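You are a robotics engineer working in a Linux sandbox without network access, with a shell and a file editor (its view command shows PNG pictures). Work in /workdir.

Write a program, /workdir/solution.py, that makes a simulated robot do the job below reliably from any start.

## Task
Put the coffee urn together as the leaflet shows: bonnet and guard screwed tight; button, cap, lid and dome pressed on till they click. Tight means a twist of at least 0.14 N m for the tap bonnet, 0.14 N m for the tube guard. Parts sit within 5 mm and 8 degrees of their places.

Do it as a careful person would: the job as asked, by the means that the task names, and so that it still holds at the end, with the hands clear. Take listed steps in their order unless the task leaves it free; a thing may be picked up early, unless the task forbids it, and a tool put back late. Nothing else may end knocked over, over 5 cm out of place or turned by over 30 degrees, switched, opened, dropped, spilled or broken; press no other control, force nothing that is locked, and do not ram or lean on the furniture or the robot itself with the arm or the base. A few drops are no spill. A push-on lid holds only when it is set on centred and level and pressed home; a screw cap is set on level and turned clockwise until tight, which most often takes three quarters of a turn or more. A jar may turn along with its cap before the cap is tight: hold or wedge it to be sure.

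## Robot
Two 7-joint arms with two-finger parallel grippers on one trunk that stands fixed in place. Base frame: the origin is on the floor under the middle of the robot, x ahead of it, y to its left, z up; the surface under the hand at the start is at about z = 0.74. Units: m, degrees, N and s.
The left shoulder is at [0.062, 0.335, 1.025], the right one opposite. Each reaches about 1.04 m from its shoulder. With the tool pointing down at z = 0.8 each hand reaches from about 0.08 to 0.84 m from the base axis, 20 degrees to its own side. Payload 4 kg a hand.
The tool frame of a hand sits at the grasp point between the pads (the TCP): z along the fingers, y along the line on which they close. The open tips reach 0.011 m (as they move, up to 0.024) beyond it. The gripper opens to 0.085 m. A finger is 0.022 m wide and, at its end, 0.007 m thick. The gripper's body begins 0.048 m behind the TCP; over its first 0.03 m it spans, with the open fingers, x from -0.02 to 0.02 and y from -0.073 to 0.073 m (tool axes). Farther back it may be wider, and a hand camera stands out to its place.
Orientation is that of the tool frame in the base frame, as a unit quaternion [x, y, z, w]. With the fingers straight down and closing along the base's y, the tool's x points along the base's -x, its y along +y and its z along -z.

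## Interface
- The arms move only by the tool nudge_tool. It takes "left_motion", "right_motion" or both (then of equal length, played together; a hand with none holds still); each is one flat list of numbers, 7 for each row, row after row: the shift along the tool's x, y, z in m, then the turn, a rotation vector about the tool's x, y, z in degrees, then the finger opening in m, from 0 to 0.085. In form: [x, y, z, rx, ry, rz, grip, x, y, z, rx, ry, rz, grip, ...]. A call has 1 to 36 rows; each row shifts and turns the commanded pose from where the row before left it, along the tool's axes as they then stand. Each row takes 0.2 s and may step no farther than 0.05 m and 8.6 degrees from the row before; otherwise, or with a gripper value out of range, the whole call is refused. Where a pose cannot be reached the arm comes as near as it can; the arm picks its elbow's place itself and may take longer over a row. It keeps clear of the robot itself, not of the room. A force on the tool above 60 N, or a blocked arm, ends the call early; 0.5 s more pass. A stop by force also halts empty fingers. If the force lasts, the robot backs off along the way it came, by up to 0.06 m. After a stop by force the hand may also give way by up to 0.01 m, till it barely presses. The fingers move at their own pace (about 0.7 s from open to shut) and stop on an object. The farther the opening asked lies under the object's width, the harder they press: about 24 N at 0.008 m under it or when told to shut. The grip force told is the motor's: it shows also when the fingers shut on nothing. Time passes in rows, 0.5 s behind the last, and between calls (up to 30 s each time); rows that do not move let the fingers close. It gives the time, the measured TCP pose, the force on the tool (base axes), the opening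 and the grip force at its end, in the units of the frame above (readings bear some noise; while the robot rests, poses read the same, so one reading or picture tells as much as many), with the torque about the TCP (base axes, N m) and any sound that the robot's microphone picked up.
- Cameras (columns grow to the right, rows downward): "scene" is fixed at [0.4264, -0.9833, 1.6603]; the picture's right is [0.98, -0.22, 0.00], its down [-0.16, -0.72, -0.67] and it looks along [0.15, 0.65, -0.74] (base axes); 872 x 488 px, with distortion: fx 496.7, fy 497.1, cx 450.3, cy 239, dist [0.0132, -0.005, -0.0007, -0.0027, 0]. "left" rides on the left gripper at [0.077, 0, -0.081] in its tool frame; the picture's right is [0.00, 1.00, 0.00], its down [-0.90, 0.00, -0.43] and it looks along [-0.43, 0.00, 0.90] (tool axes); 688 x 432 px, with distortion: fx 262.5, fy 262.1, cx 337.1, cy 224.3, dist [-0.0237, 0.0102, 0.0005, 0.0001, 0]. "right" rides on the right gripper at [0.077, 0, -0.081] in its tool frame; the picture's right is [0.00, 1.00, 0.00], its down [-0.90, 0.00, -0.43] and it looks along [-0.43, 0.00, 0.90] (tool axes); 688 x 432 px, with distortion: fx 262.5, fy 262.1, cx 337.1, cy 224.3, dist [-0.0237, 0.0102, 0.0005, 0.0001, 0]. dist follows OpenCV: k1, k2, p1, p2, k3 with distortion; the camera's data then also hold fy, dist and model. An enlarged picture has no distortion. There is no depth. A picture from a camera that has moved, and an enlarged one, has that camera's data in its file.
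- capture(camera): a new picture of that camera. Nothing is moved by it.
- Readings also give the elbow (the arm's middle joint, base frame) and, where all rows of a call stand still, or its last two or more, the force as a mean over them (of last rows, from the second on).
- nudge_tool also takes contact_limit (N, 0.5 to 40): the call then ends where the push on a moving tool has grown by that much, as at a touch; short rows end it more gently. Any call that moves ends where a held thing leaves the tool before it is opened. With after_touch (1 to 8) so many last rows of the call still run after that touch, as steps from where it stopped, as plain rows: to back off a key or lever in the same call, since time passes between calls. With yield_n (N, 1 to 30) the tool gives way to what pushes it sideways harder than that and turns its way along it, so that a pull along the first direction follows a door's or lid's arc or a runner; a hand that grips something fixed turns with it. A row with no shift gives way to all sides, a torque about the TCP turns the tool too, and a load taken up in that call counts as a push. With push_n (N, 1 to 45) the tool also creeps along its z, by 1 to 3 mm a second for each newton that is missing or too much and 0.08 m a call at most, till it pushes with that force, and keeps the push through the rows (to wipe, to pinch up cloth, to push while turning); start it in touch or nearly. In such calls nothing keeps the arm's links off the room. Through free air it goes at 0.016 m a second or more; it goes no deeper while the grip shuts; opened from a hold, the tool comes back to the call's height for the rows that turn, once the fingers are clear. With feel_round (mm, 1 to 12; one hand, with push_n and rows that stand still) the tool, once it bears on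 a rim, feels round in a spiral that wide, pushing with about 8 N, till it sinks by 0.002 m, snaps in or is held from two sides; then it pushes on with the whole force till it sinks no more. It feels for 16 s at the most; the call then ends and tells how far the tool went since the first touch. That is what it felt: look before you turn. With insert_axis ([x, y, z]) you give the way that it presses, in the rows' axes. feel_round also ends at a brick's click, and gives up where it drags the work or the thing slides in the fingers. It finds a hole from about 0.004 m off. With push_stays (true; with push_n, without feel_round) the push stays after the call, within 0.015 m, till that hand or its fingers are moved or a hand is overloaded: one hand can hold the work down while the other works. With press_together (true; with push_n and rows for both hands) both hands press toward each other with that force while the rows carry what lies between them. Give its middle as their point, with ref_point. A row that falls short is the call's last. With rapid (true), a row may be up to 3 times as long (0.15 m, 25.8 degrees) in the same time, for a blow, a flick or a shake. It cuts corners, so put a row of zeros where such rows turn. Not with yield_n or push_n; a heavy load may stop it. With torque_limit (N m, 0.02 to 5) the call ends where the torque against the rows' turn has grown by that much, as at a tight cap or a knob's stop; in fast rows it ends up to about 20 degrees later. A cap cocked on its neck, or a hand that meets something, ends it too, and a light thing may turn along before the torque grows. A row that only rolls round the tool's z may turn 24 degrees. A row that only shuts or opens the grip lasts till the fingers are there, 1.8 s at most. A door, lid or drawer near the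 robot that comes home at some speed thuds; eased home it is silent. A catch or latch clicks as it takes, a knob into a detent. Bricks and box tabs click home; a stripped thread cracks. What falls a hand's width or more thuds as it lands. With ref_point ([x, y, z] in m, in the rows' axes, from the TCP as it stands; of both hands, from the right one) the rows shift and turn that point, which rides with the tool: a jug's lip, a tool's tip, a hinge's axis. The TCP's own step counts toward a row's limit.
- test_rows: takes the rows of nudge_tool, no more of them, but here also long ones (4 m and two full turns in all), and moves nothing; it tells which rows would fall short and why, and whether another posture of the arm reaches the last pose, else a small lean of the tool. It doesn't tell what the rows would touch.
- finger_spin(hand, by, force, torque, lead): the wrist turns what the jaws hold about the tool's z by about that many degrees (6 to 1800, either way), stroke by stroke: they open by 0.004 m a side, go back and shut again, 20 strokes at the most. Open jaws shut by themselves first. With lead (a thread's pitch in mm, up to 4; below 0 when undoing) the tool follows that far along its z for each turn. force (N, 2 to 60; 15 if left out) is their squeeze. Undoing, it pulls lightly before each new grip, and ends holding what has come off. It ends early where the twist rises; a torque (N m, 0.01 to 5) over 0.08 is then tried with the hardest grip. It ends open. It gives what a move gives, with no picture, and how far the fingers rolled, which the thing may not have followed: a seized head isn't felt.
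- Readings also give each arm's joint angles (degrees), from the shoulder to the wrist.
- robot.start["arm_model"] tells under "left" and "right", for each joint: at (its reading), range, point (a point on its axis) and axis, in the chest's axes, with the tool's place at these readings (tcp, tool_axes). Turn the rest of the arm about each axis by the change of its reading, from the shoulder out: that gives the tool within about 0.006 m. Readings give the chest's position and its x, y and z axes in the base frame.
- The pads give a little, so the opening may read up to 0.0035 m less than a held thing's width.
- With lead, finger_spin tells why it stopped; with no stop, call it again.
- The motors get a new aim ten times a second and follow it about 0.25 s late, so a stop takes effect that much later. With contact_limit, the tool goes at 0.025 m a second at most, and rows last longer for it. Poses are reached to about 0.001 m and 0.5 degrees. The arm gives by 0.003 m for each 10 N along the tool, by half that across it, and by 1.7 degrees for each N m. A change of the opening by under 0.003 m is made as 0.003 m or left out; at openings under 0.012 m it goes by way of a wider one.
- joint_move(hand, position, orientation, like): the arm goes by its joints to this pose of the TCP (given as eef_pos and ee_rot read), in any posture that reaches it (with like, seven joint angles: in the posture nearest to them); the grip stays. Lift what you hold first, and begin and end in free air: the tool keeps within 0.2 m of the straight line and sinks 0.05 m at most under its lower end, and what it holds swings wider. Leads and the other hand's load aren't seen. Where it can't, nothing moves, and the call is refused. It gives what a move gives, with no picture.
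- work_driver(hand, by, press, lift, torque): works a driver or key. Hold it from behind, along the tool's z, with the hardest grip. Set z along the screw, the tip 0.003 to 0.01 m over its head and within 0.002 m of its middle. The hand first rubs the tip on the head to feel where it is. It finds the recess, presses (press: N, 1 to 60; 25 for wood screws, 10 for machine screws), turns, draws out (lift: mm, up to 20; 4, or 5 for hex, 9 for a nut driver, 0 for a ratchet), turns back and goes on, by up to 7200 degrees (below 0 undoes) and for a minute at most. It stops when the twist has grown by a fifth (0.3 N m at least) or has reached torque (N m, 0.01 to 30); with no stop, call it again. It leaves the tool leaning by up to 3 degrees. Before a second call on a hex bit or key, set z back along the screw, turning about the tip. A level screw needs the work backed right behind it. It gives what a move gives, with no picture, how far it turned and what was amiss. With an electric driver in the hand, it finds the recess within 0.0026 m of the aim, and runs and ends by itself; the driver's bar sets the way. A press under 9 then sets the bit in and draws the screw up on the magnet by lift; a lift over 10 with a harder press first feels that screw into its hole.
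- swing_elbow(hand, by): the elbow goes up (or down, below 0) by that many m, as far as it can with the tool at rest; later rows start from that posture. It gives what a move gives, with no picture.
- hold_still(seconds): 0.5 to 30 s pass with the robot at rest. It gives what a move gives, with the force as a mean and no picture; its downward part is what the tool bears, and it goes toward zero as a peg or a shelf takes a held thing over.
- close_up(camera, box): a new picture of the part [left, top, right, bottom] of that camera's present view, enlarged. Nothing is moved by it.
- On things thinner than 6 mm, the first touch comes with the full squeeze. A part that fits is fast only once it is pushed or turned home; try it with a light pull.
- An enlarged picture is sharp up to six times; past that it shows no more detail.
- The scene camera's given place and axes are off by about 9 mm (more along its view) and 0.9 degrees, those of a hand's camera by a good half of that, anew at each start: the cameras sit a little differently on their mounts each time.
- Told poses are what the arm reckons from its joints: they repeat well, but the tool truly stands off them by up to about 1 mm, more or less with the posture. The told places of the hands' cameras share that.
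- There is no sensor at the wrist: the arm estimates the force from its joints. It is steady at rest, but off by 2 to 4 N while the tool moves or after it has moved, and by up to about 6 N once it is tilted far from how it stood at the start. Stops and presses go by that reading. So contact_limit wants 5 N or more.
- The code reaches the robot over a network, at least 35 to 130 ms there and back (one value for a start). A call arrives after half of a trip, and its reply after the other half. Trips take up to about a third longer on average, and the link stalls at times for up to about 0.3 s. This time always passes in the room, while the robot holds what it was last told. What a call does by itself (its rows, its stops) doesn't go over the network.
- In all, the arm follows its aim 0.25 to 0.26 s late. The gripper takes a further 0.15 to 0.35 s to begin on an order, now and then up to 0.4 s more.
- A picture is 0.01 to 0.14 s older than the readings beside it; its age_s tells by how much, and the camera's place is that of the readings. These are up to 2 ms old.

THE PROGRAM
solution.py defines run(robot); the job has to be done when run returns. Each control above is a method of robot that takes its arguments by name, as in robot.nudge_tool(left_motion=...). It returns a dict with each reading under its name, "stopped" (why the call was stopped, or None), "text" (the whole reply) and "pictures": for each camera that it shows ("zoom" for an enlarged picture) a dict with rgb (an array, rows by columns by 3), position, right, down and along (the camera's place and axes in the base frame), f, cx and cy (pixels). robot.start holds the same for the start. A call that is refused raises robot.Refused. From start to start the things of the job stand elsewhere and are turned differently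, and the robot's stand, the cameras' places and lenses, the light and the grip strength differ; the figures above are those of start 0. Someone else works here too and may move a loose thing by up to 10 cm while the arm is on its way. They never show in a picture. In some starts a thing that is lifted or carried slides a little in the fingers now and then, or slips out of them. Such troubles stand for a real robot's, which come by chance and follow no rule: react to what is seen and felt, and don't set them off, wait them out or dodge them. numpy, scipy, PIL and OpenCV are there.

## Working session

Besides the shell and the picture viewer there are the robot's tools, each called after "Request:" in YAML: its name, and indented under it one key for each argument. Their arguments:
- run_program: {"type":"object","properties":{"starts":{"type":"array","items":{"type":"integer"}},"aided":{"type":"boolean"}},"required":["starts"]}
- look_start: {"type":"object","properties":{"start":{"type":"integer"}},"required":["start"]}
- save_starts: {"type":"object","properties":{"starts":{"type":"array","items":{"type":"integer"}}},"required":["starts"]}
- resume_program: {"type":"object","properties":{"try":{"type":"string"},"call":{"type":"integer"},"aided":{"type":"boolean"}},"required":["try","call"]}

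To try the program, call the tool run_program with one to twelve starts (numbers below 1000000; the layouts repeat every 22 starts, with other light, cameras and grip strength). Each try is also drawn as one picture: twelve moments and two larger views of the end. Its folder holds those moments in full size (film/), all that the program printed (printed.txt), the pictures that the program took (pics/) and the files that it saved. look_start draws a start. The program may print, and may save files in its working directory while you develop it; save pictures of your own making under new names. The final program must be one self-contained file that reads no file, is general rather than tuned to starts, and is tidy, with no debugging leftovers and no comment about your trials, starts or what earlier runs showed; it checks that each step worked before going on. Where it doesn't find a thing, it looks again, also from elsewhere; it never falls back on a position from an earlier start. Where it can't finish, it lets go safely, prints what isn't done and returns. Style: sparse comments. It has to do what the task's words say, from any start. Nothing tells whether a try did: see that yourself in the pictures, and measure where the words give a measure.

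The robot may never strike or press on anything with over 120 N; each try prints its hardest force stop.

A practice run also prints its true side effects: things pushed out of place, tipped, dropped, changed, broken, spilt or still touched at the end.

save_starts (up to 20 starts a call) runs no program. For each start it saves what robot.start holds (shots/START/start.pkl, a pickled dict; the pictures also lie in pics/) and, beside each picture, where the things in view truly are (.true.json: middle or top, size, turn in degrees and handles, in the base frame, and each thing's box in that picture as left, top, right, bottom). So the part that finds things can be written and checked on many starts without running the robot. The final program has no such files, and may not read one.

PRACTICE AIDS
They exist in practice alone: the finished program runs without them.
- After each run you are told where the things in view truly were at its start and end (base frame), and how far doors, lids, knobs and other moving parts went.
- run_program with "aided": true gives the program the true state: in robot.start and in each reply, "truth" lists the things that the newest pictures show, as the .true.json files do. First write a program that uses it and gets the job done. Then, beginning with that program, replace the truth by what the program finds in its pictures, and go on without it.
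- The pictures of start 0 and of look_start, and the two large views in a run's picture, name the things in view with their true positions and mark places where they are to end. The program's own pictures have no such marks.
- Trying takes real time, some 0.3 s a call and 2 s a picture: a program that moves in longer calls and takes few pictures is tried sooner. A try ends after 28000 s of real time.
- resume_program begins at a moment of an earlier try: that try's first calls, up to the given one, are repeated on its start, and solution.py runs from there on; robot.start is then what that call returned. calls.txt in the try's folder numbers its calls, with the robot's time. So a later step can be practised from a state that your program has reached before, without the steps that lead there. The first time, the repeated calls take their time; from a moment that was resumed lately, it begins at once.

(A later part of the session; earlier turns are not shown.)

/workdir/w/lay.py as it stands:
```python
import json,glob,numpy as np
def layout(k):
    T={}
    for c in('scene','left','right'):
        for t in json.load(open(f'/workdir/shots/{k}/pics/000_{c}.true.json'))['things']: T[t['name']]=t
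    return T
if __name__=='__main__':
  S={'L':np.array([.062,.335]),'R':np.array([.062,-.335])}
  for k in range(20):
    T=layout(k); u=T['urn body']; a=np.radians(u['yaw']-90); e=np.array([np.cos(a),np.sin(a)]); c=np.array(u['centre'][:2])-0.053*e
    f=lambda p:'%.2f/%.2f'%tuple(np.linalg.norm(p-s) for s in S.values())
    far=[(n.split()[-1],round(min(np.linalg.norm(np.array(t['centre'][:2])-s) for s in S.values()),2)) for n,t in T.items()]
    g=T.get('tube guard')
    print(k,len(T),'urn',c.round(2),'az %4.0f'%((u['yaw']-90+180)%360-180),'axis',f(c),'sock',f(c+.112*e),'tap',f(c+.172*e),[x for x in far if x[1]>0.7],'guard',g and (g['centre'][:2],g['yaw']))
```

```bash
cd /workdir; cat src/f_job.py
```

```text
# ---------------------------------------------------------------- the job

LOOKOUTS = {'left': [(0.50, 0.08, 1.06, -90, 0), (0.62, 0.02, 1.08, -30, 28), (0.66, 0.25, 1.08, -10, 28),
                     (0.50, 0.25, 1.06, 90, 0)],
            'right': [(0.50, -0.55, 1.06, -90, 0), (0.66, -0.50, 1.08, 0, 28), (0.66, -0.20, 1.08, 15, 28),
                      (0.50, -0.28, 1.06, 90, 0)]}
THREAD_PITCH, THREAD_LENGTH = 1.5 * MM, 3 * 360
TIGHT = 0.2  # N m, with a margin for the coarse torque reading


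class Job(Bench):
    urn_lost, least_stroke = False, 60

    # ------------------------------------------------------------ moving

    def drive(self, arm, goal):
        arm.untangle()
        arm.reaim()
        if self.clearance(arm, arm.pose[None], arm.width, arm.load, caution=0)[0] < MM:
            arm.rise(0.03, 0.005)
        for waypoint in self.route(arm, goal):
            for stage in between(arm.aim, waypoint, 0.4, 50):
                arrived = arm.go(stage, 0.025 if arm.load else 0.04) and norm(stage[:3] - arm.position) < 0.012
                self.check_grip(arm)
                arm.lift_elbow()
                arm.reaim()
                if not arrived:
                    raise Setback(f'the {arm.side} hand was held up on its way')

    def travel(self, arm, goal):
        other = self.arms[arm is self.arms[0]]
        if norm(other.position - other.park[:3]) > 0.02:
            self.drive(other, other.park)
        self.drive(arm, goal)

    def go_look(self, arm, things, pose):
        """Brings the camera to where it sees the things, near this pose if it can."""
        back, side, up = grid([0, 0.015, 0.03, 0.05, 0.08, 0.11], [0, -0.03, 0.03], [0, 0.02, 0.05]).T
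        shifts = np.outer(side, heading(pose[3] + 90)) - np.outer(back, heading(pose[3])) + np.outer(up, UP)
        near = pose + np.c_[shifts, np.zeros((len(shifts), 2))]
        far = arm.vantages(things[-1].centre, pose[3] + np.arange(-240, 241, 30), 0.22)
        costs = np.r_[4 * norm(shifts) + 2 * np.abs(side), 0.75 + np.abs(far[:, 3] - pose[3]) / 2000]
        self.travel(arm, self.viewpoint(arm, things, np.vstack([near, far]), costs))

    @staticmethod
    def check_grip(arm):
        if arm.load and not arm.holding:
            arm.part.lose(arm.carried().centre, fallen=True)
            arm.load = None
            arm.grip(arm.part.width + 0.010)
            raise Setback(f'the {arm.part.name} slipped out of the fingers')

    # ------------------------------------------------------------ finding

    def look_round(self, vary=True):
        views = [arm.photograph() for arm in self.arms]
        for arm in self.arms:
            for pose in LOOKOUTS[arm.side]:
                with suppress(Setback):
                    self.travel(arm, pose + vary * self.random.uniform(-1, 1, 5) * [0.04, 0.04, 0, 20, 0])
                    views.append(arm.photograph())
        return views

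    def spot_urn(self, views):
        foot = find_urn(views, self.area, 'steel' if len(self.stack('well')) > 3 else 'black')
        self.set_urn(foot, tap_bearing(views, foot, {site: self.stack(site)[-1] for site in ('socket', 'tap')}))
        self.urn_lost = False

    def spot(self, part, views, area, slack=0.0015):
        """Takes the part to be where the views show it best, if they do."""
        part.base, known = None, [*self.solids(part, self.holder), self.leaflet]
        top = self.area + [0, -0.05, 0.012, -0.012]
        guesses = scan(views, part, np.clip(area, top[[0, 0, 2, 2]], top[[1, 1, 3, 3]]), slack, known)
        if guesses and guesses[0][0] > 0.035 * 0.8 ** len(part.missed_at[1:]):
            part.base, part.axis = guesses[0][1].base, guesses[0][1].axis
            if not part.stands and not part.lies:
                self.holder = Thing(HOLDER, np.r_[part.base[:2], TABLE])
        return part.base is not None

    def mask(self, views):
        large = [thing for thing in self.solids() if thing.shape.radius > 0.05]
        for view, thing in product(views, filter(None, [*large, self.leaflet])):
            view.cover(thing.hull())

    def survey(self):
        views = self.look_round(vary=self.foot is not None)
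        self.area, self.leaflet = find_table(views), None
        self.spot_urn(views)
        self.mask(views)
        self.leaflet = find_leaflet(views, self.area)
        parts = {part.name: part for part in self.parts}
        for names, slack in ((('spreader', 'lid', 'basket', 'button', 'dome', 'cap'), 0.007),
                             (('sleeve', 'bonnet', 'sight tube', 'stem', 'guard', 'plunger'), 0.0015)):
            self.mask(views)
            for part in map(parts.get, names):
                self.spot(part, views, self.area, slack)
            calibrate(self.arms, views, [part for part in self.parts if part.base is not None and part.lean < 45])

    def look_near(self, place):
        arm, target = min(self.arms, key=lambda arm: norm(place - arm.shoulder)), np.r_[place[:2], TABLE]
        views, azimuth = [], bearing(place - arm.shoulder)
        for twist in (-70, 0, 70):
            poses = arm.vantages(target, azimuth + twist + np.array([0, -20, 20]), 0.36)
            with suppress(Setback):
                self.travel(arm, self.viewpoint(arm, [Thing(HOLDER, target)], poses, np.abs(poses[:, 4] - 20) / 100))
                views.append(arm.photograph())
        return views

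    def search(self, part):
        """Looks for a part on its site or round it, where it was last seen, and then all over the table."""
        site = self.site(part.site)
        if part.missed_at and norm((part.missed_at[-1] - site)[:2]) < 0.07:
            arm = min(self.arms, key=lambda arm: norm(arm.position - site))
            need = 0.56 if part.name in ('plunger', 'dome') else 0.43  # these two resemble their empty fittings
            seen = self.inspect(arm, part, np.arange(part.seat, part.meet + GAP, 0.004), need)
            if seen and seen.base[2] > part.seat - 0.0025:
                part.fitted, part.fallen = part.finish == 'set' and seen.base[2] < part.seat + 0.005, False
                part.base, part.axis = np.r_[site[:2], part.seat] if part.fitted else seen.base, UP
                return
        near = [np.repeat(part.missed_at[-1][:2], 2) + [-0.16, 0.16] * 2] if len(part.missed_at) % 2 else []
        for area in [*near, self.area]:
            views = self.look_round() if area is self.area else self.look_near(part.missed_at[-1])
            self.mask(views)
            for part.fallen in sorted({part.fallen, True}) if views else ():
                if self.spot(part, views, area):
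                    return
        raise Setback(f'the {part.name} is not to be seen')

    def locate(self, arm, part):
        """Measures the place of a loose part from close by."""
        reach = 0.011 + part.shape.radius / 3
        view, others = arm.photograph([part], reach + 0.01), self.solids(part)
        spot = np.r_[part.centre[:2], part.base[2] - part.shape.rest(part.lean)]
        freedom, fits = play(0.005, 0.0008, 0.004 / part.extent), []
        for lean in part.leans:
            twists = np.arange(-90, 90 if part.reversible else 270, 0.13 / part.extent) if lean % 180 else [0]
            guesses = [resting(part.shape, spot, bearing(part.axis) + twist, lean) for twist in twists]
            fits.append(best_fit(view, guesses, freedom, others, reach))
        seen, quality = max(fits, key=lambda result: support(view, *result, others))
        if support(view, seen, quality, others) < 2:
            part.lose(part.centre)
            raise Setback(f'the {part.name} is not where it was')
        part.base, part.axis = np.r_[seen.base[:2], spot[2] + part.shape.rest(seen.lean)], seen.axis

    def sight(self, arm, site):
        """Measures where a site of the urn is."""
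        stack, load = self.stack(site), [arm.carried()] if arm.load else []
        view = arm.photograph(stack, 0.015)
        moved, quality = fit(view, stack, play(0.004, 0.0015), self.solids(*stack) + load, 0.012)
        if quality < 0.25:
            self.urn_lost = True
            raise Setback('the urn is not where it was')
        place = moved[0].base
        yaw = self.yaw + wrap(bearing(place - self.foot) - self.yaw) if SITES[site] else self.yaw
        self.set_urn(place - heading(yaw) * SITES[site], yaw)

    def measure_load(self, arm):
        """Measures how the load sits between the pads, where it may have slid or pivoted."""
        (x, y, z), held, others = arm.axes.T, arm.carried(), self.solids()
        freedom = [np.r_[x * 1.5 * MM, 0, 0, 0], np.r_[y * 0.8 * MM, 0, 0, 0], np.r_[z * MM, 0, 0, 0],
                   np.r_[0, 0, 0, y * 0.04], np.r_[0, 0, 0, x * 0.006]]
        view, pivot = arm.photograph([held], 0.012), arm.position + z * (FINGERTIP - 0.008)
        sways = (0, -0.02, 0.02, -0.04, 0.04) if held.shape.height > 0.06 else (0,)
        seen, quality = best_fit(view, [held.turned(pivot, y * sway) for sway in sways], freedom, others, 0.004, pivot)
        pitches = np.arange(-0.5, 0.51, 0.05) if quality < 0.45 else [0]
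        guesses = [held.turned(pivot, y * pitch, -UP * slide * MM) for pitch, slide in grid(pitches, range(-2, 9, 2))]
        slid, better = best_fit(view, guesses, freedom, others, 0.006, pivot)
        if support(view, slid, better - 0.06, others) > support(view, seen, quality, others):
            seen, quality = slid, better
        if quality < 0.25:
            raise Setback(f'the {arm.part.name} has shifted in the fingers')
        arm.hold(seen)

    def inspect(self, arm, part, heights, need=0.3):
        """Looks at the part's site, from up to three sides, for the part near one of these heights."""
        berths, pose = [self.berth(part, height) for height in heights], shifted(arm.pose, UP * 0.005)
        for twist in (0, 50, -50):
            with suppress(Setback):
                self.go_look(arm, berths[:1], pose + [0, 0, 0.02 * abs(twist) / 50, twist, 0])
                view = arm.photograph(berths, 0.015)
                seen, quality = best_fit(view, berths, play(0.002, 0.002), self.solids(part), 0.005)
                if quality > need and norm((seen.base - berths[0].base)[:2]) < 0.005:
                    return seen
        return None

    # ------------------------------------------------------------ handling

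    def pick(self, part):
        """Takes the part up; returns the arm, and the place and pose where it is to go next."""
        for _ in range(4):
            arm, pose, place, aim = self.plan(part)
            arm.opening, before = part.width + 0.012, part.copy()
            self.go_look(arm, [part], shifted(pose, UP * self.hover_height(part, pose)))
            self.locate(arm, part)
            if norm(part.base - before.base) < 0.008 and part.axis @ before.axis > 0.97:
                pose[3] += wrap(bearing(part.axis) - bearing(before.axis)) * part.lies
                pose = part.gripping(part, pose)
                height = self.hover_height(part, pose)
                if np.isfinite(self.descents(arm, pose[None], height, arm.opening, without=part)[0]):
                    break
        else:
            raise Cramped(f'no grip on the {part.name} is free')
        self.seize(arm, part, pose, height)
        self.take_up(arm, part, height)
        arm.load.base[1] = arm.load.axis[1] = 0
        return arm, place, aim

    def seize(self, arm, part, pose, height, squarely=True):
        opening = arm.opening
        self.travel(arm, shifted(pose, UP * height))
        arm.settle(shifted(pose, UP * height), 0.6 * MM)
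        if not arm.sink(height, 0.005):
            arm.rise(pose[2] + height - arm.position[2])
            raise Setback(f'the fingers met something above the {part.name}')
        arm.settle(pose, 0.8 * MM)
        arm.grip((part.width - 0.009) * squarely)
        if not arm.holding or squarely and abs(arm.width - part.width) > 0.005:
            arm.grip(opening)
            arm.rise(height)
            raise Setback(f'the fingers missed the {part.name}')

    def take_up(self, arm, part, height):
        arm.hold(part)
        arm.part, part.base, part.fallen, part.missed_at = part, None, False, []
        arm.rise(height)
        self.check_grip(arm)

    def make_room(self, wanted):
        """Moves a part that is hard to get at, or else the tallest one beside it, out into the open."""
        nook = wanted.centre
        near = [part for part in self.parts if part.base is not None and not part.fitted
                and (part.stands or part.lies) and norm(part.centre - nook) < 0.17]
        for part in sorted(near, key=lambda part: (part is not wanted, -part.centre[2])):
            if grasp := self.odd_grasp(part):
                break
        else:
            wanted.lose(nook)
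            raise Setback(f'no hand can get at the {wanted.name}')
        (arm, pose, arm.opening), before = grasp, part.centre
        height = self.hover_height(part, pose)
        self.go_look(arm, [part], shifted(pose, UP * height))
        self.locate(arm, part)
        pose = shifted(pose, (part.centre - before) * [1, 1, 0])
        goals = np.array([swung(pose, part.centre, (spot - part.centre) * [1, 1, 0], degrees)
                          for spot in self.free_spots(part) if norm(spot - nook) > 0.14 - 0.08 * (part is wanted)
                          for degrees in range(-90, 91, 30)]).reshape(-1, 5)
        costs = self.descents(arm, goals, height, arm.opening, without=part)
        if norm(part.centre - before) > 0.008 or not np.isfinite(costs).any():
            raise Setback(f'the {part.name} cannot be moved as planned')
        self.seize(arm, part, pose, height, squarely=False)
        self.take_up(arm, part, height)
        self.travel(arm, shifted(goals[costs.argmin()], UP * 0.03))
        self.touch_down(arm, arm.carried(goals[costs.argmin()]))
        part.fallen = True

    def haul_urn(self):
        """Drags the urn by its tap to where the hands have room for screwing."""
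        self.least_stroke = 1
        pull, swing = self.handier_place()
        options = [(*option, arm) for arm in self.arms
                   for option in self.grasps(arm, TAP_GRIP, self.mounts['tap']).values()]
        if not options:
            raise Setback('the tap is out of reach')
        _, pose, arm = min(options, key=lambda option: option[0])
        arm.opening = TAP_GRIP.width + 0.012
        self.go_look(arm, self.stack('tap'), shifted(pose, UP * 0.045))
        self.sight(arm, 'tap')
        self.seize(arm, TAP_GRIP, TAP_GRIP.gripping(self.mounts['tap'], pose), 0.04)
        arm.follow(np.array([swung(arm.aim, self.foot, pull * share, swing * share) for share in np.arange(25) / 24]))
        arm.grip(TAP_GRIP.width + 0.012)
        arm.rise(0.045)
        self.set_urn(self.foot + pull, self.yaw + swing)
        self.urn_lost = True

    def let_go(self, arm):
        part, held = arm.part, arm.carried()
        arm.grip(arm.width + 0.0105)
        arm.load = None
        tips = arm.position[2] - FINGERTIP
        arm.rise(max(self.hover_height(held, arm.pose), part.fitted * (part.clear + 0.02 - tips)))

    def touch_down(self, arm, place):
        """Lowers the load the last three centimetres to its place on the table."""
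        arm.sink(0.024, 0.005)
        arm.sink(0.015, 0.0015)
        arm.rise(1.2 * MM)
        self.check_grip(arm)
        arm.part.base, arm.part.axis = np.r_[arm.carried().base[:2], place.base[2]], place.axis
        self.let_go(arm)

    def set_down(self, arm, place, aim):
        """Puts the load on the table."""
        self.travel(arm, shifted(arm.placing(place, aim[3])[0], UP * 0.035))
        with suppress(Setback):
            self.measure_load(arm)
        arm.settle(shifted(arm.placing(place, aim[3])[0], UP * 0.03), MM)
        self.touch_down(arm, place)

    def insert(self, arm, part, yaw):
        """Lowers the load into its fitting, feeling round for the way in where it meets a rim."""
        for radius, slide in np.array([(0.7, 0), (1.3, 2), (2, 4), (3, 4)]) * MM:
            over = self.approach(arm, yaw)
            self.go_look(arm, self.stack(part.site), over)
            self.measure_load(arm)
            self.sight(arm, part.site)
            over = self.approach(arm, over[3])
            self.travel(arm, over)
            yaw, height, bottom = over[3], part.clear + GAP, self.lowest(arm, part, over[3])
            offsets = [np.zeros(3)] * 2 + list(heading(yaw + np.array([0, 180, 60, 240, 120, 300])) * radius)
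            while offsets:
                arm.settle(shifted(arm.placing(self.berth(part, height), yaw)[0], offsets[0]))
                early = height > part.meet + 2 * GAP
                goal = part.meet + GAP if early else bottom - GAP * (bottom == part.seat)
                free = arm.sink(height - goal, 0.004 if early else 0.0015)
                self.check_grip(arm)
                height = arm.carried().base[2]
                if height < min(part.entered + slide, part.meet - 1.5 * MM):
                    return
                if not free:
                    offsets.pop(0)
                    height += GAP
                    arm.rise(GAP)
            arm.rise(over[2] - arm.position[2], 0.005)
        raise Setback(f'the {part.name} does not go in')

    def press(self, arm, part):
        """Presses till it clicks; out on the pipe also inward, or the urn would tip."""
        inward = -heading(self.yaw) * 0.7 * max(SITES[part.site] - 0.06, 0) / (part.seat - TABLE)
        while not arm.clicked:
            if arm.force[2] > 42 or arm.carried().base[2] < part.seat - 0.005:
                raise Setback(f'the {part.name} does not click')
            arm.go(shifted(arm.aim, (inward - UP) * 1.2 * MM))

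    def twist(self, arm, part, start, end, tilt, torque=0.4):
        """Swings the open fingers to one yaw, grips, and turns to the other or this torque; tells how far it got."""
        poses = self.sweep(part, arm.aim[3], start, tilt)
        arm.follow(poses[1:])
        arm.settle(poses[-1], MM)
        arm.grip(part.width - 0.009)
        if not arm.holding:
            raise Setback(f'the fingers missed the {part.name}')
        poses = self.sweep(part, start, end, tilt)[1:]
        poses[:, 2] -= THREAD_PITCH * (start - poses[:, 3]) / 360 + 0.7 * MM
        arm.follow(poses, torque_limit=torque)
        arm.grip(part.width + 0.010)
        return start - arm.aim[3]

    def tighten(self, part):
        """Runs the part down its thread in long strokes, and makes it tight in short ones.

        Fingers that slip on a tight part drag the urn, least of all when they close across the pipe.
        """
        arm, start, end, tilt = self.stroke(part)
        arm.opening = part.width + 0.012
        self.go_look(arm, self.stack(part.site), shifted(self.sweep(part, start, end, tilt)[0], UP * 0.04))
        self.sight(arm, part.site)
        above = shifted(self.sweep(part, start, end, tilt)[0], UP * 0.03)
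        self.travel(arm, above)
        arm.settle(above)
        try:
            if not arm.sink(0.03, 0.005):
                raise Setback(f'the fingers met something above the {part.name}')
            stalls = 0
            while part.thread > 35 and stalls < 3:
                gain = self.twist(arm, part, start, max(end, start - part.thread + 30), tilt)
                part.thread, stalls = part.thread - gain, (stalls + 1) * (gain < 25)
                part.base[2] = part.seat + THREAD_PITCH * part.thread / 360
            yaws = np.linspace(start - 15, end + 15, 40)
            across = yaws[np.abs(heading(yaws) @ heading(self.yaw)).argmax()]
            for _ in range(3):
                self.twist(arm, part, across + 15, across - 15, tilt)
            if all(self.twist(arm, part, across + 15, across - 15, tilt, TIGHT) > 25 for _ in range(8)):
                raise Setback(f'the {part.name} does not come tight')
        finally:
            arm.grip(part.width + 0.010)
            arm.rise(above[2] - arm.position[2])
        self.go_look(arm, self.stack(part.site), arm.pose)
        self.sight(arm, part.site)
        seen = self.inspect(arm, part, [part.seat])
        if seen is None or seen.base[2] > part.seat + 0.0045:
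            part.thread = 360
            raise Setback(f'the {part.name} is not seen to be screwed down')
        part.base[2] = part.seat

    def attach(self, arm, part, yaw):
        """Fits the load, lets it go and looks whether it sits."""
        arm.clicked = False
        self.insert(arm, part, yaw)
        if part.finish == 'press':
            self.press(arm, part)
        height = arm.carried().base[2] if part.finish == 'screw' else part.seat
        part.base, part.axis, part.fitted, part.thread = self.site(part.site, height), UP, True, THREAD_LENGTH
        self.let_go(arm)
        seen = self.inspect(arm, part, [height])
        if seen is None:
            part.lose(part.centre, fallen=True)
            raise Setback(f'the {part.name} is not to be seen in its place')
        if seen.base[2] > height + 0.005:
            part.base, part.fitted = seen.base, False
            raise Setback(f'the {part.name} sits too high')

    def lift_clear(self, part):
        """Draws a hand, and any load, up out of the part's site."""
        for arm in self.arms:
            low = arm.carried().base if arm.load else arm.position + arm.axes[:, 2] * FINGERTIP - UP * part.hold
            if norm((low - self.site(part.site))[:2]) < 0.015:
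                arm.go(shifted(arm.pose, UP * max(0, part.clear + 0.015 - low[2])), 0.005)

    def advance(self, part):
        """Takes the next step that the part needs."""
        arm = next((arm for arm in self.arms if arm.load), None)
        if self.urn_lost:
            self.spot_urn(self.look_round())
        elif arm and (arm.part is not part or part.stands and part.setbacks % 2 == 0):
            self.set_down(arm, *self.lay_by(arm))
        elif arm:
            self.attach(arm, part, arm.pose[3])
        elif part.base is None:
            self.search(part)
        elif len(self.stack('tap')) == 1 and self.leeway() < self.least_stroke:
            self.haul_urn()
        elif not part.fitted:
            try:
                arm, place, aim = self.pick(part)
            except Cramped:
                return self.make_room(part)
            if place:
                self.set_down(arm, place, aim)
            else:
                self.attach(arm, part, aim[3])
        else:
            if part.finish == 'screw':
                self.tighten(part)
            part.done = True

    def install(self, part):
        for _ in range(30):
            try:
                self.advance(part)
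            except Setback as setback:
                print(f'Trying again: {setback}.')
                part.setbacks += 1
                self.lift_clear(part)
            if part.done:
                return
            if part.setbacks > 11:
                break
        raise Setback(f'the {part.name} could not be fitted')

    def prepare(self):
        for _ in range(3):
            try:
                return self.survey()
            except Setback as setback:
                print(f'Looking again: {setback}.')
        raise Setback('the things on the table could not be made out')

    def withdraw(self):
        for arm in self.arms:
            if arm.load:
                with suppress(Setback):
                    self.set_down(arm, *self.lay_by(arm))
            if arm.load:
                with suppress(Setback):
                    arm.sink(0.4, 0.005)
                    self.let_go(arm)
        for arm in self.arms:
            with suppress(Setback):
                self.drive(arm, arm.park)


def run(robot):
    job = Job(robot)
    try:
        job.prepare()
        for part in job.parts:
            job.install(part)
    except (Setback, robot.Refused) as setback:
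        print(f'Stopping: {setback}.')
    job.withdraw()
    undone = [part.name for part in job.parts if not part.done]
    print(f'Not done: {", ".join(undone)}.' if undone else 'The urn is together.')
```

```bash
cd /workdir; cat w/t_leaf2.py; echo ------; cat w/t_rake.py; echo ------; cat w/t_full.py; echo -----; cat w/fake.py
```

```text
exec(open('/workdir/w/fake.py').read().split("if __name__")[0])
D=pickle.load(open('/workdir/w/leaf.pkl','rb')); reach=np.arange(-62,63)*0.004
def find(area,bare,endw):
    xs,ys=np.arange(*area[:2],0.004),np.arange(*area[2:],0.004); cells,best=grid(xs,ys,[TABLE]),(0.0,None)
    for yaw in range(-40,41,2):
        ahead,side,_=(grid(reach,reach,[0])@turn(UP*np.radians(yaw))).T
        outside=np.maximum(0.004-ahead,np.abs(side)-Leaflet.WIDTH/2)
        kernel=(np.sign(outside)*(np.abs(outside)<0.02)*(ahead<0.06)*np.where((np.abs(side)>0.19)&(ahead>0.004)&(ahead<0.03),endw,1)).reshape(len(reach),-1)
        score=cv2.filter2D(bare,-1,kernel/kernel[kernel>0].sum(),borderType=cv2.BORDER_CONSTANT).ravel()*(cells[:,0]<area[1]-0.15)
        if score.max()>best[0]: best=score.max(),Leaflet(cells[score.argmax()],yaw)
    return best
for endw in(1,4,8):
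    R=[]
    for n,area,bare,t in D:
        s,l=find(area,bare,endw); R.append(np.r_[(l.centre-t['centre'])[:2]*1000,wrap(bearing(l.axes[:,0])-t['yaw']-90),s*100])
    R=np.array(R); print(endw,'mean',R.mean(0).round(1),'min',R.min(0).round(1),'max',R.max(0).round(1),np.sort(R[:,1])[:5].round())
n,area,bare,t=[d for d in D if d[0]=='039_start101'][0]
im=cv2.cvtColor(np.uint8(bare*255),8); im=cv2.resize(im,None,fx=3,fy=3,interpolation=0); L=Leaflet(np.r_[np.array(t['centre'][:2])-heading(t['yaw']+90.)[:2]*0.0965,TABLE],t['yaw']+90)
for s in(-1,1):
    p=L.foot+L.axes@[0,s*0.21,0]; cv2.circle(im,(int((p[1]-area[2])/0.004*3),int((p[0]-area[0])/0.004*3)),4,(0,0,255),-1)
cv2.imwrite('/workdir/w/m1.png',im)
------
from t_nook import *
cases=[make(*c) for c in [(1,42),(1,52),(1,53),(1,63),(1,76),(2,36),(2,80),(2,149)]]
j=world(14); p=j.parts[7]
for q in j.parts[:7]: q.base,q.axis,q.fitted=j.site(q.site,q.seat),UP,True
j.set_urn(np.array([0.585,-0.281]),88.); d=pickle.load(open(sorted(glob.glob('/workdir/runs/039_start102/state_*.pkl'))[0],'rb')); j.leaflet=Leaflet(*d['leaflet']); print(d['leaflet'])
r=resting(p.shape,np.array([0.667,-0.32,TABLE]),-32,90); p.base,p.axis=r.base,r.axis; cases.append((j,p))
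for j,p in cases:
    s=p.name
    for arm in j.arms:
        n=5000; yaws,tilts=j.random.uniform([-180,-50],[180,62],(n,2)).T
        poses=np.c_[np.zeros((n,3)),bearing(p.centre-arm.shoulder)+yaws,tilts]
        pts=p.centre+np.c_[j.random.uniform(-1,1,(n,2))*(p.extent+0.01),np.zeros(n)]; pts[:,2]=TABLE; poses=pinching(pts,poses)
        ok=arm.strain(poses)<1; ok[ok]=j.clearance(arm,poses[ok],0.0,without=p,caution=0.35)>1.2*MM
        touch=ok.copy(); touch[ok]=j.clearance(arm,poses[ok],0.0,caution=0.35)<0.0005
        s+='  %s free %d touching %d'%(arm.side,ok.sum(),touch.sum())
    print(s)
------
"""Offline run of the install state machine after a random fall. t_full.py seed count [names]"""
import sys,io,contextlib; sys.path.insert(0,'/workdir/w')
from fake import *
import fake
rng=np.random.default_rng(int(sys.argv[1])); S={}
Arm.follow=lambda s,poses,**k:(put(s,poses[-1]),True)[1]
Arm.settle=lambda s,pose,*a:put(s,pose)
def _grip(s,o): s.opening=s.width=float(o)
Arm.grip=_grip
def locate(j,arm,part):
    v=arm.prospect(arm.pose); pts,_,share=v.outline([part],j.solids(part)); S['log'].append('s%.0f'%(share*100))
    if share<0.3: S['true'][part.name]=part.copy(); part.lose(part.centre); raise Setback('hidden')
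def search(j,part): t=S['true'][part.name]; part.base,part.axis=t.base,t.axis
def seize(j,arm,part,pose,height,squarely=True):
    j.travel(arm,shifted(pose,UP*height)); put(arm,pose); arm.grip(part.width); S['log'].append(('' if squarely else 'odd:'+part.name[:3])+'%s%.0f'%(arm.side[0].upper(),pose[4]))
def touch_down(j,arm,place):
    put(arm,shifted(arm.pose,-UP*0.03)); arm.part.base,arm.part.axis=np.r_[arm.carried().base[:2],place.base[2]],place.axis; j.let_go(arm)
def attach(j,arm,part,yaw):
    over=j.approach(arm,yaw); j.go_look(arm,j.stack(part.site),over); j.travel(arm,over)
    part.base,part.axis,part.fitted=j.site(part.site,part.seat),UP,True; arm.load=None
_lose=Part.lose
def lose(p,*a,**k):
    if p.base is not None: S['true'][p.name]=p.copy()
    _lose(p,*a,**k)
Part.lose=lose
Job.locate,Job.search,Job.seize,Job.touch_down,Job.attach=locate,search,seize,touch_down,attach
Job.measure_load=Job.tighten=Job.lift_clear=lambda *a:0
names=sys.argv[3].split(',') if len(sys.argv)>3 else [p.name for p in parts_list()]
only=int(sys.argv[4]) if len(sys.argv)>4 else None
for case in range(int(sys.argv[2])):
    rng=np.random.default_rng([int(sys.argv[1]),case])
    if only is not None and case!=only: continue
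    k=int(rng.integers(20)); name=names[rng.integers(len(names))]; j=world(k); S.update(log=[],true={})
    if j.leeway()<60: pull,swing=j.handier_place(); j.set_urn(j.foot+pull,j.yaw+swing)
    j.least_stroke=0
    for p in j.parts:
        if p.name.startswith(name): break
        p.base,p.axis,p.fitted=j.site(p.site,p.seat),UP,True
    lean=p.leans[rng.integers(len(p.leans))] if p.stands else p.leans[1]
    home=p.base[:2].copy()
    while True:
        c=np.r_[home+(j.site(p.site)[:2]-home)*rng.uniform(0,0.8)+rng.normal(0,0.07,2),TABLE]; r=resting(p.shape,c,rng.uniform(0,360),lean); h=r.hull()
        if j.inset(h).min()>0 and all(t.distance(h).min()>0.002 and t.distance(r.centre[None])[0]>0.002 and r.distance(t.hull()).min()>0.001 for t in j.solids(p)) and j.leaflet.distance(h).min()>0: break
    p.base,p.axis,p.fallen=r.base,r.axis,True; t0=time.time(); out=io.StringIO(); res='ok'
    gap=min(t.distance(h).min() for t in j.solids(p))
    with contextlib.redirect_stdout(out):
        try: j.install(p)
        except Setback: res='FAIL'
    msgs=[l[14:] for l in out.getvalue().split('\n') if l]
    print(res,case,'L%d'%k,name,'lean',lean,'at',np.round(c[:2]*1000),'gap %.0f urn %.0f'%(gap*1000,norm((c-j.foot)[:2])*1000),'t%.0f'%(time.time()-t0),' '.join(S['log'][:14]),{m:msgs.count(m) for m in msgs} or '',flush=True)
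-----
"""Offline kinematic stand-in for planner tests."""
import sys,glob,pickle,time; sys.path.insert(0,'/workdir/w')
exec(''.join(open(f).read() for f in sorted(glob.glob('/workdir/src/[a-f]_*.py'))))
from lay import layout
np.set_printoptions(precision=3,suppress=True,linewidth=170)
NAMES={'plunger':'tap plunger','bonnet':'tap bonnet','button':'tap button','sight tube':'sight tube','guard':'tube guard','cap':'guard cap','stem':'pump stem','sleeve':'spacer sleeve','basket':'coffee basket','spreader':'spreader plate','lid':'urn lid','dome':'lid dome'}
class Fake:
    def __init__(s,k): s.start=pickle.load(open(f'/workdir/shots/{k}/start.pkl','rb')); s.start['text']=''
    def capture(s,camera): return s.start
def put(arm,pose): arm.pose=np.array(pose,float); arm.position=arm.pose[:3]; arm.axes=frames(arm.pose); arm.aim,arm.aim_axes=arm.pose,arm.axes
def world(k):
    j=Job(Fake(k)); T=layout(k); u=T['urn body']; yaw=u['yaw']-90.
    j.set_urn(np.array(u['centre'])-0.053*heading(yaw),yaw); j.area=np.array([0.36,1.08,-0.8,0.55]); j.leaflet=Leaflet(np.array([0.86,-0.5,TABLE]),0)
    for p in j.parts:
        t=T.get(NAMES[p.name])
        if t is None: p.base=np.array([0.45,0.0,TABLE]); continue
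        c=np.array(t['centre'])
        if t['tilt']>45: r=resting(p.shape,np.r_[c[:2],TABLE],t['yaw'],p.leans[1]); p.base,p.axis=r.base,r.axis
        else: p.base=np.r_[c[:2],TABLE+0.005*(p.name=='sight tube')]
    j.holder=Thing(HOLDER,np.r_[j.parts[3].base[:2],TABLE])
    for a in j.arms: put(a,a.park); a.calibrated=True
    return j
def fake_go(self,pose,step=0,**k): put(self,pose); return True
Arm.go=fake_go; Arm.lift_elbow=Arm.untangle=lambda s:0; Job.check_grip=lambda s,a:0
if __name__=='__main__':
  for k in map(int,sys.argv[1:]):
    j=world(k); out=[]; t0=time.time(); l=j.leeway(); out.append('leeway %.0f'%l)
    if l<60:
        pull,swing=j.handier_place(); out.append('haul %s %s grips %s'%(pull*1000,swing,[(a.side,k_,round(c,1),p_[3:]) for a in j.arms for k_,(c,p_) in j.grasps(a,TAP_GRIP,j.mounts['tap']).items()])); j.set_urn(j.foot+pull,j.yaw+swing)
    for p in j.parts:
      try:
        s=p.name[:4]
        for hop in range(5):
            arm,pose,place,aim=j.plan(p); h=j.hover_height(p,pose); arm.opening=arm.width=p.width+0.012
            j.go_look(arm,[p],shifted(pose,UP*h)); j.travel(arm,shifted(pose,UP*h)); put(arm,pose); arm.hold(p); arm.part=p; p.base=None; put(arm,shifted(pose,UP*h)); arm.opening=arm.width=p.width
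            s+=' %s%.0f'%(arm.side[0].upper(),pose[4])+('/%.0f'%aim[4] if aim[4]!=pose[4] else '')
            if place:
                j.travel(arm,shifted(arm.placing(place,aim[3])[0],UP*.035)); p.base,p.axis=place.base,place.axis; arm.load=None; put(arm,shifted(arm.pose,UP*0.01)); continue
            over=j.approach(arm,aim[3]); j.go_look(arm,j.stack(p.site),over); j.travel(arm,over)
            p.base,p.axis,p.fitted=j.site(p.site,p.seat),UP,True; arm.load=None; put(arm,shifted(over,UP*0.01)); break
        if p.finish=='screw':
            arm,*sw=j.stroke(p); sw=j.sweep(p,*sw); s+=' [%s%.0f %.0f]'%(arm.side[0].upper(),sw[0,4],sw[0,3]-sw[-1,3]); j.travel(arm,shifted(sw[0],UP*.03))
      except Setback as e:
        s+=' !!'+str(e); p.base,p.axis,p.fitted=j.site(p.site,p.seat),UP,True
        for a in j.arms: a.load=None; put(a,a.park)
      out.append(s)
    print(k,'t%.0f'%(time.time()-t0),'|'.join(out))
```

```bash
cd /workdir; cat w/debug.py; ls runs | tail -30; grep STATE runs/039_start96/log.txt | tail; grep STATE runs/039_start102/log.txt | tail
```

```text
# ================================================================ practice hooks
import pickle as _pk, time as _time, os as _os, traceback as _tb, resource as _res, json as _json
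np.set_printoptions(precision=1, suppress=True, linewidth=200)
_NAMES={'plunger':'tap plunger','bonnet':'tap bonnet','button':'tap button','sight tube':'sight tube','guard':'tube guard','cap':'guard cap','stem':'pump stem','sleeve':'spacer sleeve','basket':'coffee basket','spreader':'spreader plate','lid':'urn lid','dome':'lid dome'}
_S=dict(n=0,truth={},job=None,clock=0,pic=0,part=None,ctx='')
_logf=open('log.txt','w',buffering=1)
def _log(*a): print('%d t%.0f'%(_S['n'],_S['clock']),*a,file=_logf)
_print=print
def print(*a,**k):
    _print(*a,**k)
    if 'file' not in k: _log('PRINT',*a)
def _mm(v): return (np.array(v)-[0,0,TABLE])*1000
_call=Arm.call
class _Robot:
    def __init__(s,robot): s.robot,s.start,s.Refused=robot,robot.start,robot.Refused
    def __getattr__(s,name):
        def f(**kw):
            _S['n']+=1
            try: r=getattr(s.robot,name)(**kw)
            except s.Refused as e: _log('REFUSED',name,str(e)[:200]); raise
            _S['clock']=r.get('clock',_S['clock'])
            for t in r.get('truth') or []:
                o=_S['truth'].get(t['name']); _S['truth'][t['name']]=t
                if o and (norm(np.array(o['centre'])-t['centre'])>0.004 or abs(o['tilt']-t['tilt'])>3) and not(_S['part'] and _NAMES[_S['part'].name]==t['name'] and _S['part'].base is None): _log('   TRUTH moved',t['name'],_mm(o['centre']),o['yaw'],o['tilt'],'->',_mm(t['centre']),t['yaw'],t['tilt'])
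            return r
        return f
def _c(self,control,**kw):
    r=_call(self,control,**kw)
    notes=[l for l in r['text'].split('\n') if l.strip() and not l.startswith(('left_','right_','chest','clock')) and 'joints allow' not in l and control not in('capture','close_up') and 'truth' not in l[:8]]
    m=kw.get(self.side+'_motion'); o={k:v for k,v in kw.items() if not k.endswith('_motion') and k not in('box','camera','hand')}
    if control not in('capture','close_up'):
        _log('    .',self.side[0],control[:5].replace('nudge',''),len(m)//7 if m else '',''.join(k[0]+str(v) for k,v in o.items()),_mm(self.position),self.pose[3:],'F',self.force,'Tz%.2f'%self.torque[2],'T7%+.2f'%(-self.torque@self.axes[:,2]),'w%.1f'%(self.width*1000),('b%.1f'%((self.carried().base[2]-TABLE)*1000) if self.load else ''),('q%d,%d,%d'%tuple(self.joints[:3]) if (m and len(m)>28 and not o) or control!='nudge_tool' else ''),' | '.join(notes)[:260])
    return r
Arm.call=_c
def _true(name):
    t=_S['truth'].get(_NAMES[name]); return t
def _err(thing,name):
    t=_true(name)
    return 'no truth' if not t else 'err %s tilt %.1f/%s'%((thing.centre-t['centre'])*1000,thing.lean,t['tilt'])
def _uerr(job):
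    u=_S['truth'].get('urn body')
    if not u: return ''
    c=np.array(u['centre'])-0.053*heading(u['yaw']-90.); return 'urn err %s %.1f'%((job.foot-c)[:2]*1000,wrap(job.yaw-u['yaw']+90))
_fit=fit
_os.makedirs('fits',exist_ok=True)
def fit(view,things,freedom,others=(),reach=0.0,pivot=None,*a,**k):
    out=_fit(view,things,freedom,others,reach,pivot,*a,**k)
    return out if _S.get('quiet') else _rec(view,things,freedom,others,reach,pivot,out)
_fr=best_fit
def best_fit(view,guesses,freedom,others,reach,pivot=None):
    _S['quiet']=1; r=_fr(view,guesses,freedom,others,reach,pivot); _S['quiet']=0
    _rec(view,[min(guesses,key=lambda g:norm(g.base-r[0].base)+0.02*norm(g.axis-r[0].axis))],freedom,others,reach,pivot,([r[0]],r[1])); return r
def _rec(view,things,freedom,others,reach,pivot,out):
    _S['pic']+=1
    name='fits/%03d_%s_%s'%(_S['pic'],_S['part'].name.split()[-1] if _S['part'] else '',_S['ctx'])
    _log('  fit',name,'q%.2f'%out[1],'shift',(out[0][0].centre-things[0].centre)*1000,'turn %.1f'%np.degrees(np.arccos(np.clip(out[0][0].axis@things[0].axis,-1,1))))
    im=cv2.cvtColor(view.rgb,4).copy()
    for q in view.project(view.outline(out[0],others,7)[0]): cv2.circle(im,tuple(np.int32(np.clip(q,-999,9999)*16)),16,(255,0,255),-1,16,4)
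    cv2.putText(im,name[5:]+' %.2f'%out[1],(4,22),0,0.8,(0,255,255),2); cv2.imwrite(name+'.jpg',im)
    key=lambda t:(t.shape.profile,t.shape.colour,t.base,t.axis)
    _pk.dump(dict(png=cv2.imencode('.png',view.rgb)[1],told=view.told,f=view.f,middle=view.middle,mount=view.arm.mount,p=view.arm.position,R=view.arm.axes,w=view.arm.width,things=[key(t) for t in things],others=[key(t) for t in others],freedom=freedom,reach=reach,pivot=pivot,out=[key(t) for t in out[0]],q=out[1],truth=dict(_S['truth'])),open(name+'.pkl','wb'))
    return out
def _wrap(name,after=None):
    f=getattr(Job,name)
    def g(self,*a,**k):
        _S['job']=self; old=_S['ctx']; _S['ctx']=name
        if name=='install': _S['part']=a[0]
        _log('>',name,*[getattr(x,'name',getattr(x,'side',x if isinstance(x,str) else '')) for x in a]); t0=_time.process_time()
        try:
            r=f(self,*a,**k)
            if after: _log('<',name,after(self,r,*a),'cpu%.1f'%(_time.process_time()-t0))
            return r
        finally: _S['ctx']=old
    setattr(Job,name,g)
def _state(j):
    d=dict(area=j.area,foot=j.foot,yaw=j.yaw,leaflet=(j.leaflet.foot,bearing(j.leaflet.axes[:,0])),holder=j.holder and j.holder.base,mounts=[a.mount for a in j.arms],parts=[(p.base,p.axis,p.fitted,p.fallen,p.missed_at) for p in j.parts])
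    _pk.dump(d,open('state_%d.pkl'%_S['n'],'wb')); return 'STATE %d'%_S['n']
def _sv(j,r): return _state(j)+' '+_uerr(j)+' area %s '%(j.area*1000)+' '.join('%s:%s'%(p.name[:4],'-' if p.base is None or not _true(p.name) else '%.0f'%(1000*norm(p.centre-_true(p.name)['centre']))) for p in j.parts)+' mounts %s'%[np.r_[a.mount[:3]*1000,np.degrees(a.mount[3:])] for a in j.arms]
_G={}; _scan=scan
def scan(*a,**k):
    g=_scan(*a,**k); _G[a[1].name]=g; return g
def _margins(j):
    s=''
    for p in j.parts:
        t=_true(p.name)
        if not t or p.name not in _G: continue
        tc=np.array(t['centre']); g=_G[p.name]
        good=max([x[0] for x in g if norm(x[1].centre-tc)<0.03]+[0]); bad,b=max([(x[0],x[1].centre) for x in g if norm(x[1].centre-tc)>=0.03]+[(0,tc)],key=lambda x:x[0]); e=999 if p.base is None else norm(p.centre-tc)*1000
        n=min(_S['truth'].values(),key=lambda t:norm((np.array(t['centre'])-b)[:2]))
        if good<0.1 or good<2*bad or e>6: s+=' %s %.0f/%.0f(%s %.0f) e%.0f|'%(p.name[:5],100*good,100*bad,n['name'].split()[-1],1000*norm((np.array(n['centre'])-b)[:2]),e)
    l=_S['truth'].get('leaflet')
    if l: s+=' leaf %s'%np.round((j.leaflet.centre-l['centre'])[:2]*1000)
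    return s
def _sv2(j,r): _log('MARGIN',_uerr(j),_margins(j)); return _sv(j,r)
_wrap('survey',_sv2); _wrap('install',lambda j,r,p:_state(j))
_wrap('locate',lambda j,r,arm,p:_err(p,p.name)); _wrap('sight',lambda j,r,*a:_uerr(j)); _wrap('measure_load',lambda j,r,arm,*a:_err(arm.carried(),arm.part.name))
_wrap('plan',lambda j,r,p:'%s %s %s %s'%(r[0].side,r[1][3:],r[2] and _mm(r[2].base),r[3][3:]))
_wrap('search',lambda j,r,p:_err(p,p.name)); _wrap('inspect',lambda j,r,arm,p,*h:r and _err(r,p.name))
_ph=Arm.photograph
def _photo(self,things=(),*a):
    v=_ph(self,things,*a)
    if not len(things): _S.setdefault('wide',[]).append(dict(side=self.side,png=cv2.imencode('.png',v.rgb)[1],told=v.told,f=v.f,middle=v.middle,p=self.position,R=self.axes,w=self.width,mount=self.mount,n=_S['n'],ctx=_S['ctx'])); _pk.dump((_S['wide'],_S['truth'] if _S['ctx']=='survey' else _S.get('truth0'),_S['truth']),open('wide.pkl','wb'))
    if _S['ctx']=='survey': _S['truth0']=dict(_S['truth'])
    return v
Arm.photograph=_photo
for _n in('make_room','haul_urn','insert','tighten','set_down','let_go','pick'): _wrap(_n)
_run=run
def run(robot):
    if RESUME:
        def survey(j):
            d=_pk.load(open(RESUME,'rb')); j.area=d['area']; j.leaflet=Leaflet(*d['leaflet']); j.holder=None if d['holder'] is None else Thing(HOLDER,d['holder'])
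            for a,m in zip(j.arms,d['mounts']): a.mount,a.calibrated,a.opening=m,True,min(0.085,float(a.width))
            for p,s in zip(j.parts,d['parts']): p.base,p.axis,p.fitted,p.fallen,p.missed_at=s
            j.set_urn(d['foot'],d['yaw']); j.untangled=1; done=[p for p in j.parts if p.fitted]; inst=j.install
            j.install=lambda p: setattr(p,'done',True) if any(p is q for q in done) else inst(p)
        Job.survey=survey
    try: _run(_Robot(robot))
    except BaseException: _log(_tb.format_exc()); raise
    finally: _print('calls %d, robot time %.0f, cpu %.0f, mem %.0f MB'%(_S['n'],_S['clock'],_time.process_time(),_res.getrusage(0).ru_maxrss/1024))
036_start80
036_start81
036_start82
036_start83
036_start84
036_start85
036_start88
036_start89
037_start20
037_start21
037_start90
037_start91
037_start92
037_start93
037_start94
037_start95
038_start20
038_start42
038_start43
038_start64
038_start65
038_start86
039_start100
039_start101
039_start102
039_start108
039_start96
039_start97
039_start98
039_start99
34 t45 < survey STATE 34 urn err [ 1.7 -3.8] 0.0 area [ 390. 1105. -740.  650.] plun:1 bonn:1 butt:1 sigh:1 guar:1 cap:1 stem:1 slee:1 bask:1 spre:1 lid:1 dome:0 mounts [array([-2.1,  0.4,  5.4,  0.1,  0.3,  0.5]), array([ 0.1, -3.5, -3.7, -0.2,  0.8,  0.1])] cpu20.2
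96 t160 < install STATE 96 cpu11.4
174 t305 < install STATE 174 cpu4.9
291 t496 < install STATE 291 cpu24.1
376 t600 < install STATE 376 cpu5.8
36 t53 < survey STATE 36 urn err [5. 1.] 0.0 area [ 340. 1060. -850.  535.] plun:2 bonn:2 butt:1 sigh:2 guar:4 cap:2 stem:2 slee:2 bask:1 spre:1 lid:1 dome:1 mounts [array([ 2.4,  2.5, -4.9, -0.7, -0.1,  0.2]), array([ 3.4, -0.3,  9.5,  0.1, -0.3, -0.6])] cpu19.2
62 t112 < install STATE 62 cpu5.8
149 t274 < install STATE 149 cpu6.4
178 t311 < install STATE 178 cpu3.1
226 t378 < install STATE 226 cpu5.6
332 t575 < install STATE 332 cpu10.0
389 t661 < install STATE 389 cpu9.4
410 t699 < install STATE 410 cpu4.8
```

```bash
cd /workdir; grep -v '    \.' runs/039_start96/log.txt | awk '$1>=376' | cut -c1-220 | head -60; echo; grep -v '    \.' runs/039_start102/log.txt | awk '$1>=410' | cut -c1-220 | head -70; cat w/exp_drop.py
```

```text
376 t600   fit fits/062_tube_inspect q0.77 shift [-0.8  0.7  0.7] turn 0.0
376 t600 < inspect err [-0.9  0.   1.2] tilt 0.0/0 cpu0.2
376 t600 < install STATE 376 cpu5.8
376 t600 > install guard
376 t600 > pick guard
376 t600 > plan guard
376 t600 < plan right [30.  0.] [ 466.  -360.    13.7] [0. 0.] cpu1.1
378 t606 > locate right guard
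379 t606   fit fits/063_guard_locate q0.15 shift [-1.7 12.4 -0.2] turn 0.0
379 t606   fit fits/064_guard_locate q0.60 shift [ 1.1 -2.6 -0.8] turn 2.6
379 t606   fit fits/065_guard_locate q0.31 shift [-5.2 10.3  0. ] turn 0.0
379 t606 < locate err [-0.9 -0.7  0.4] tilt 91.6/92 cpu2.0
384 t616 > set_down right  
385 t618 FORCE drop guard [ 635.  -332.9   69. ]
388 t622 PRINT Trying again: the guard slipped out of the fingers.
388 t622 > search guard
398 t636 < search err [ -0.7   0.1 -20.6] tilt 91.6/90 cpu2.1
398 t636 > pick guard
398 t636 > plan guard
398 t636 < plan right [15.  0.] [ 466.  -360.    13.7] [0. 0.] cpu1.2
400 t642 > locate right guard
401 t642   fit fits/066_guard_locate q0.19 shift [ 1.5 -0.3 -0.1] turn 0.0
401 t642   fit fits/067_guard_locate q0.33 shift [-10.7  -3.5   0.2] turn 0.6
401 t642   fit fits/068_guard_locate q0.28 shift [ 8.  -6.5 -0.3] turn 0.0
401 t642 PRINT Trying again: the guard is not where it was.
401 t642 > search guard
429 t679 < search err [202.6 -43.8 -20.6] tilt 91.6/90 cpu8.9
429 t679 > pick guard
429 t679 > plan guard
429 t679 > make_room guard
433 t695 > locate right guard
434 t695   fit fits/069_guard_locate q0.07 shift [ 0.4 -1.2  0. ] turn 0.0
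434 t695   fit fits/070_guard_locate q0.31 shift [18.6 -0.5  0.1] turn 21.8
434 t695   fit fits/071_guard_locate q0.09 shift [-0.8  4.6 -0. ] turn 0.0
434 t695 PRINT Trying again: the guard is not where it was.
434 t695 > search guard
447 t714 < search err [158.3 -44.1 -20.6] tilt 91.6/90 cpu1.3
447 t714 > pick guard
447 t714 > plan guard
447 t714 < plan right [-15.  20.] [ 510.  -404.    13.7] [-90.  20.] cpu1.1
449 t720 > locate right guard
450 t720   fit fits/072_guard_locate q0.04 shift [  8.8 -11.9   0. ] turn 0.0
450 t720   fit fits/073_guard_locate q0.10 shift [14.1 -0.1  0. ] turn 17.0
450 t720   fit fits/074_guard_locate q0.16 shift [11.9 -4.5 -0.1] turn 0.0
450 t720 PRINT Trying again: the guard is not where it was.
450 t720 > search guard
480 t762 < search err [ -0.1 -13.7 -20.6] tilt 91.6/90 cpu9.4
480 t762 > pick guard
480 t762 > plan guard
480 t762 < plan right [15.  0.] [ 510.  -476.    13.7] [-90.   0.] cpu1.0
482 t776 > locate right guard
483 t776   fit fits/075_guard_locate q0.19 shift [13.8 18.5 -0.4] turn 0.0
483 t776   fit fits/076_guard_locate q0.34 shift [-12.4  12.    0.5] turn 19.2
483 t776   fit fits/077_guard_locate q0.22 shift [ 5.7 -7.5 -0. ] turn 0.0
483 t776 PRINT Trying again: the guard is not where it was.
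483 t776 > search guard
493 t791 < search err [ 35.   10.1 -20.6] tilt 91.6/90 cpu2.1
493 t791 > pick guard
493 t791 > plan guard
493 t791 < plan right [-165.  -40.] [ 510. -520.    0.] [52.6 50. ] cpu1.2

410 t699   fit fits/066_stem_inspect q0.62 shift [0.1 0.4 0.8] turn 0.0
410 t699 < inspect err [ 2.  -1.1  1.1] tilt 0.0/0 cpu0.2
410 t699 < install STATE 410 cpu4.8
410 t699 > install sleeve
410 t699 > pick sleeve
410 t699 > plan sleeve
410 t699 < plan right [-19.5   0. ] None [5.7 0. ] cpu0.1
412 t702 > locate right sleeve
413 t702   fit fits/067_sleeve_locate q0.78 shift [0.3 0.1 0.8] turn 0.0
413 t702   fit fits/068_sleeve_locate q0.32 shift [-0.9  1.5  0. ] turn 1.4
413 t702 < locate err [ 1.  -2.3  0. ] tilt 0.0/0 cpu0.9
419 t711 > insert right sleeve 
420 t714 FORCE drop sleeve [ 613.8 -406.2  237.3]
423 t718 PRINT Trying again: the sleeve slipped out of the fingers.
423 t718 > search sleeve
432 t729 < search err [ 2.7  0.8 -0.1] tilt 90.0/90 cpu1.0
432 t729 > pick sleeve
432 t729 > plan sleeve
432 t729 > make_room sleeve
432 t729 PRINT Trying again: no hand can get at the sleeve.
432 t729 > search sleeve
466 t776 < search err [ 5.8  5.2 -0.1] tilt 90.0/90 cpu3.8
466 t776 > pick sleeve
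466 t776 > plan sleeve
466 t776 > make_room sleeve
466 t776 PRINT Trying again: no hand can get at the sleeve.
466 t776 > search sleeve
478 t800 < search err [ 1.8 -0.2 -0.1] tilt 90.0/90 cpu0.9
478 t800 > pick sleeve
478 t800 > plan sleeve
478 t800 > make_room sleeve
478 t800 PRINT Trying again: no hand can get at the sleeve.
478 t800 > search sleeve
508 t844 < search err [-175.6  -78.2   -0.1] tilt 90.0/90 cpu3.8
508 t844 > pick sleeve
508 t844 > plan sleeve
508 t844 > make_room sleeve
512 t857 > locate right sleeve
513 t857   fit fits/069_sleeve_locate q0.12 shift [-0.3 -0.3 -0. ] turn 0.0
513 t857   fit fits/070_sleeve_locate q0.25 shift [-0.5  4.9  0.1] turn 5.5
513 t857 PRINT Trying again: the sleeve is not where it was.
513 t857 > search sleeve
522 t868 < search err [-166.6 -114.    -0.1] tilt 90.0/90 cpu1.1
522 t868 > pick sleeve
522 t868 > plan sleeve
522 t868 < plan right [  0. -30.] [420.  50.   0.] [-57.9  60. ] cpu1.5
525 t876 > locate right sleeve
526 t876   fit fits/071_sleeve_locate q0.14 shift [-3.8  0.9  0.1] turn 0.0
526 t876   fit fits/072_sleeve_locate q0.22 shift [-12.8   2.4   0.6] turn 1.0
526 t876 PRINT Trying again: the sleeve is not where it was.
526 t876 > search sleeve
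556 t914 < search err [ 1.6 -0.2 -0.1] tilt 90.0/90 cpu4.8
556 t914 > pick sleeve
556 t914 > plan sleeve
556 t914 > make_room sleeve
556 t914 PRINT Trying again: no hand can get at the sleeve.
556 t914 > search sleeve
567 t936 < search err [ 0.6 -1.1 -0.1] tilt 90.0/90 cpu0.9
567 t936 > pick sleeve
567 t936 > plan sleeve
567 t936 > make_room sleeve
567 t936 PRINT Trying again: no hand can get at the sleeve.
567 t936 > search sleeve
597 t980 < search err [ 1.4 -0.4 -0.1] tilt 90.0/90 cpu3.7
597 t980 > pick sleeve
597 t980 > plan sleeve
597 t980 > make_room sleeve
597 t980 PRINT Trying again: no hand can get at the sleeve.
597 t980 > search sleeve
609 t1002 < search err [-128.8  -78.2   -0.1] tilt 90.0/90 cpu1.0


import random as _r
_r.seed(_time.time())
_D=dict(done=set(),left=None)
_tu=Job.take_up
def _take(j,arm,part,height):
    _D['left']=None
    if part.name not in _D['done']:
        _D['done'].add(part.name)
        if _r.random()<0.6: _D['left']=_r.randint(4,15)
    return _tu(j,arm,part,height)
Job.take_up=_take
_fo=Arm.follow
def _follow(a,poses,**k):
    if a.load and _D['left'] is not None and not k:
        n=_D['left']
        if n<=len(poses):
            _D['left']=None; _fo(a,poses[:n]); _log('FORCE drop',a.part.name,_mm(a.position)); o=a.opening; a.grip(a.width+0.006); a.grip(o)
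            return False
        _D['left']-=len(poses)
    return _fo(a,poses,**k)
Arm.follow=_follow
```

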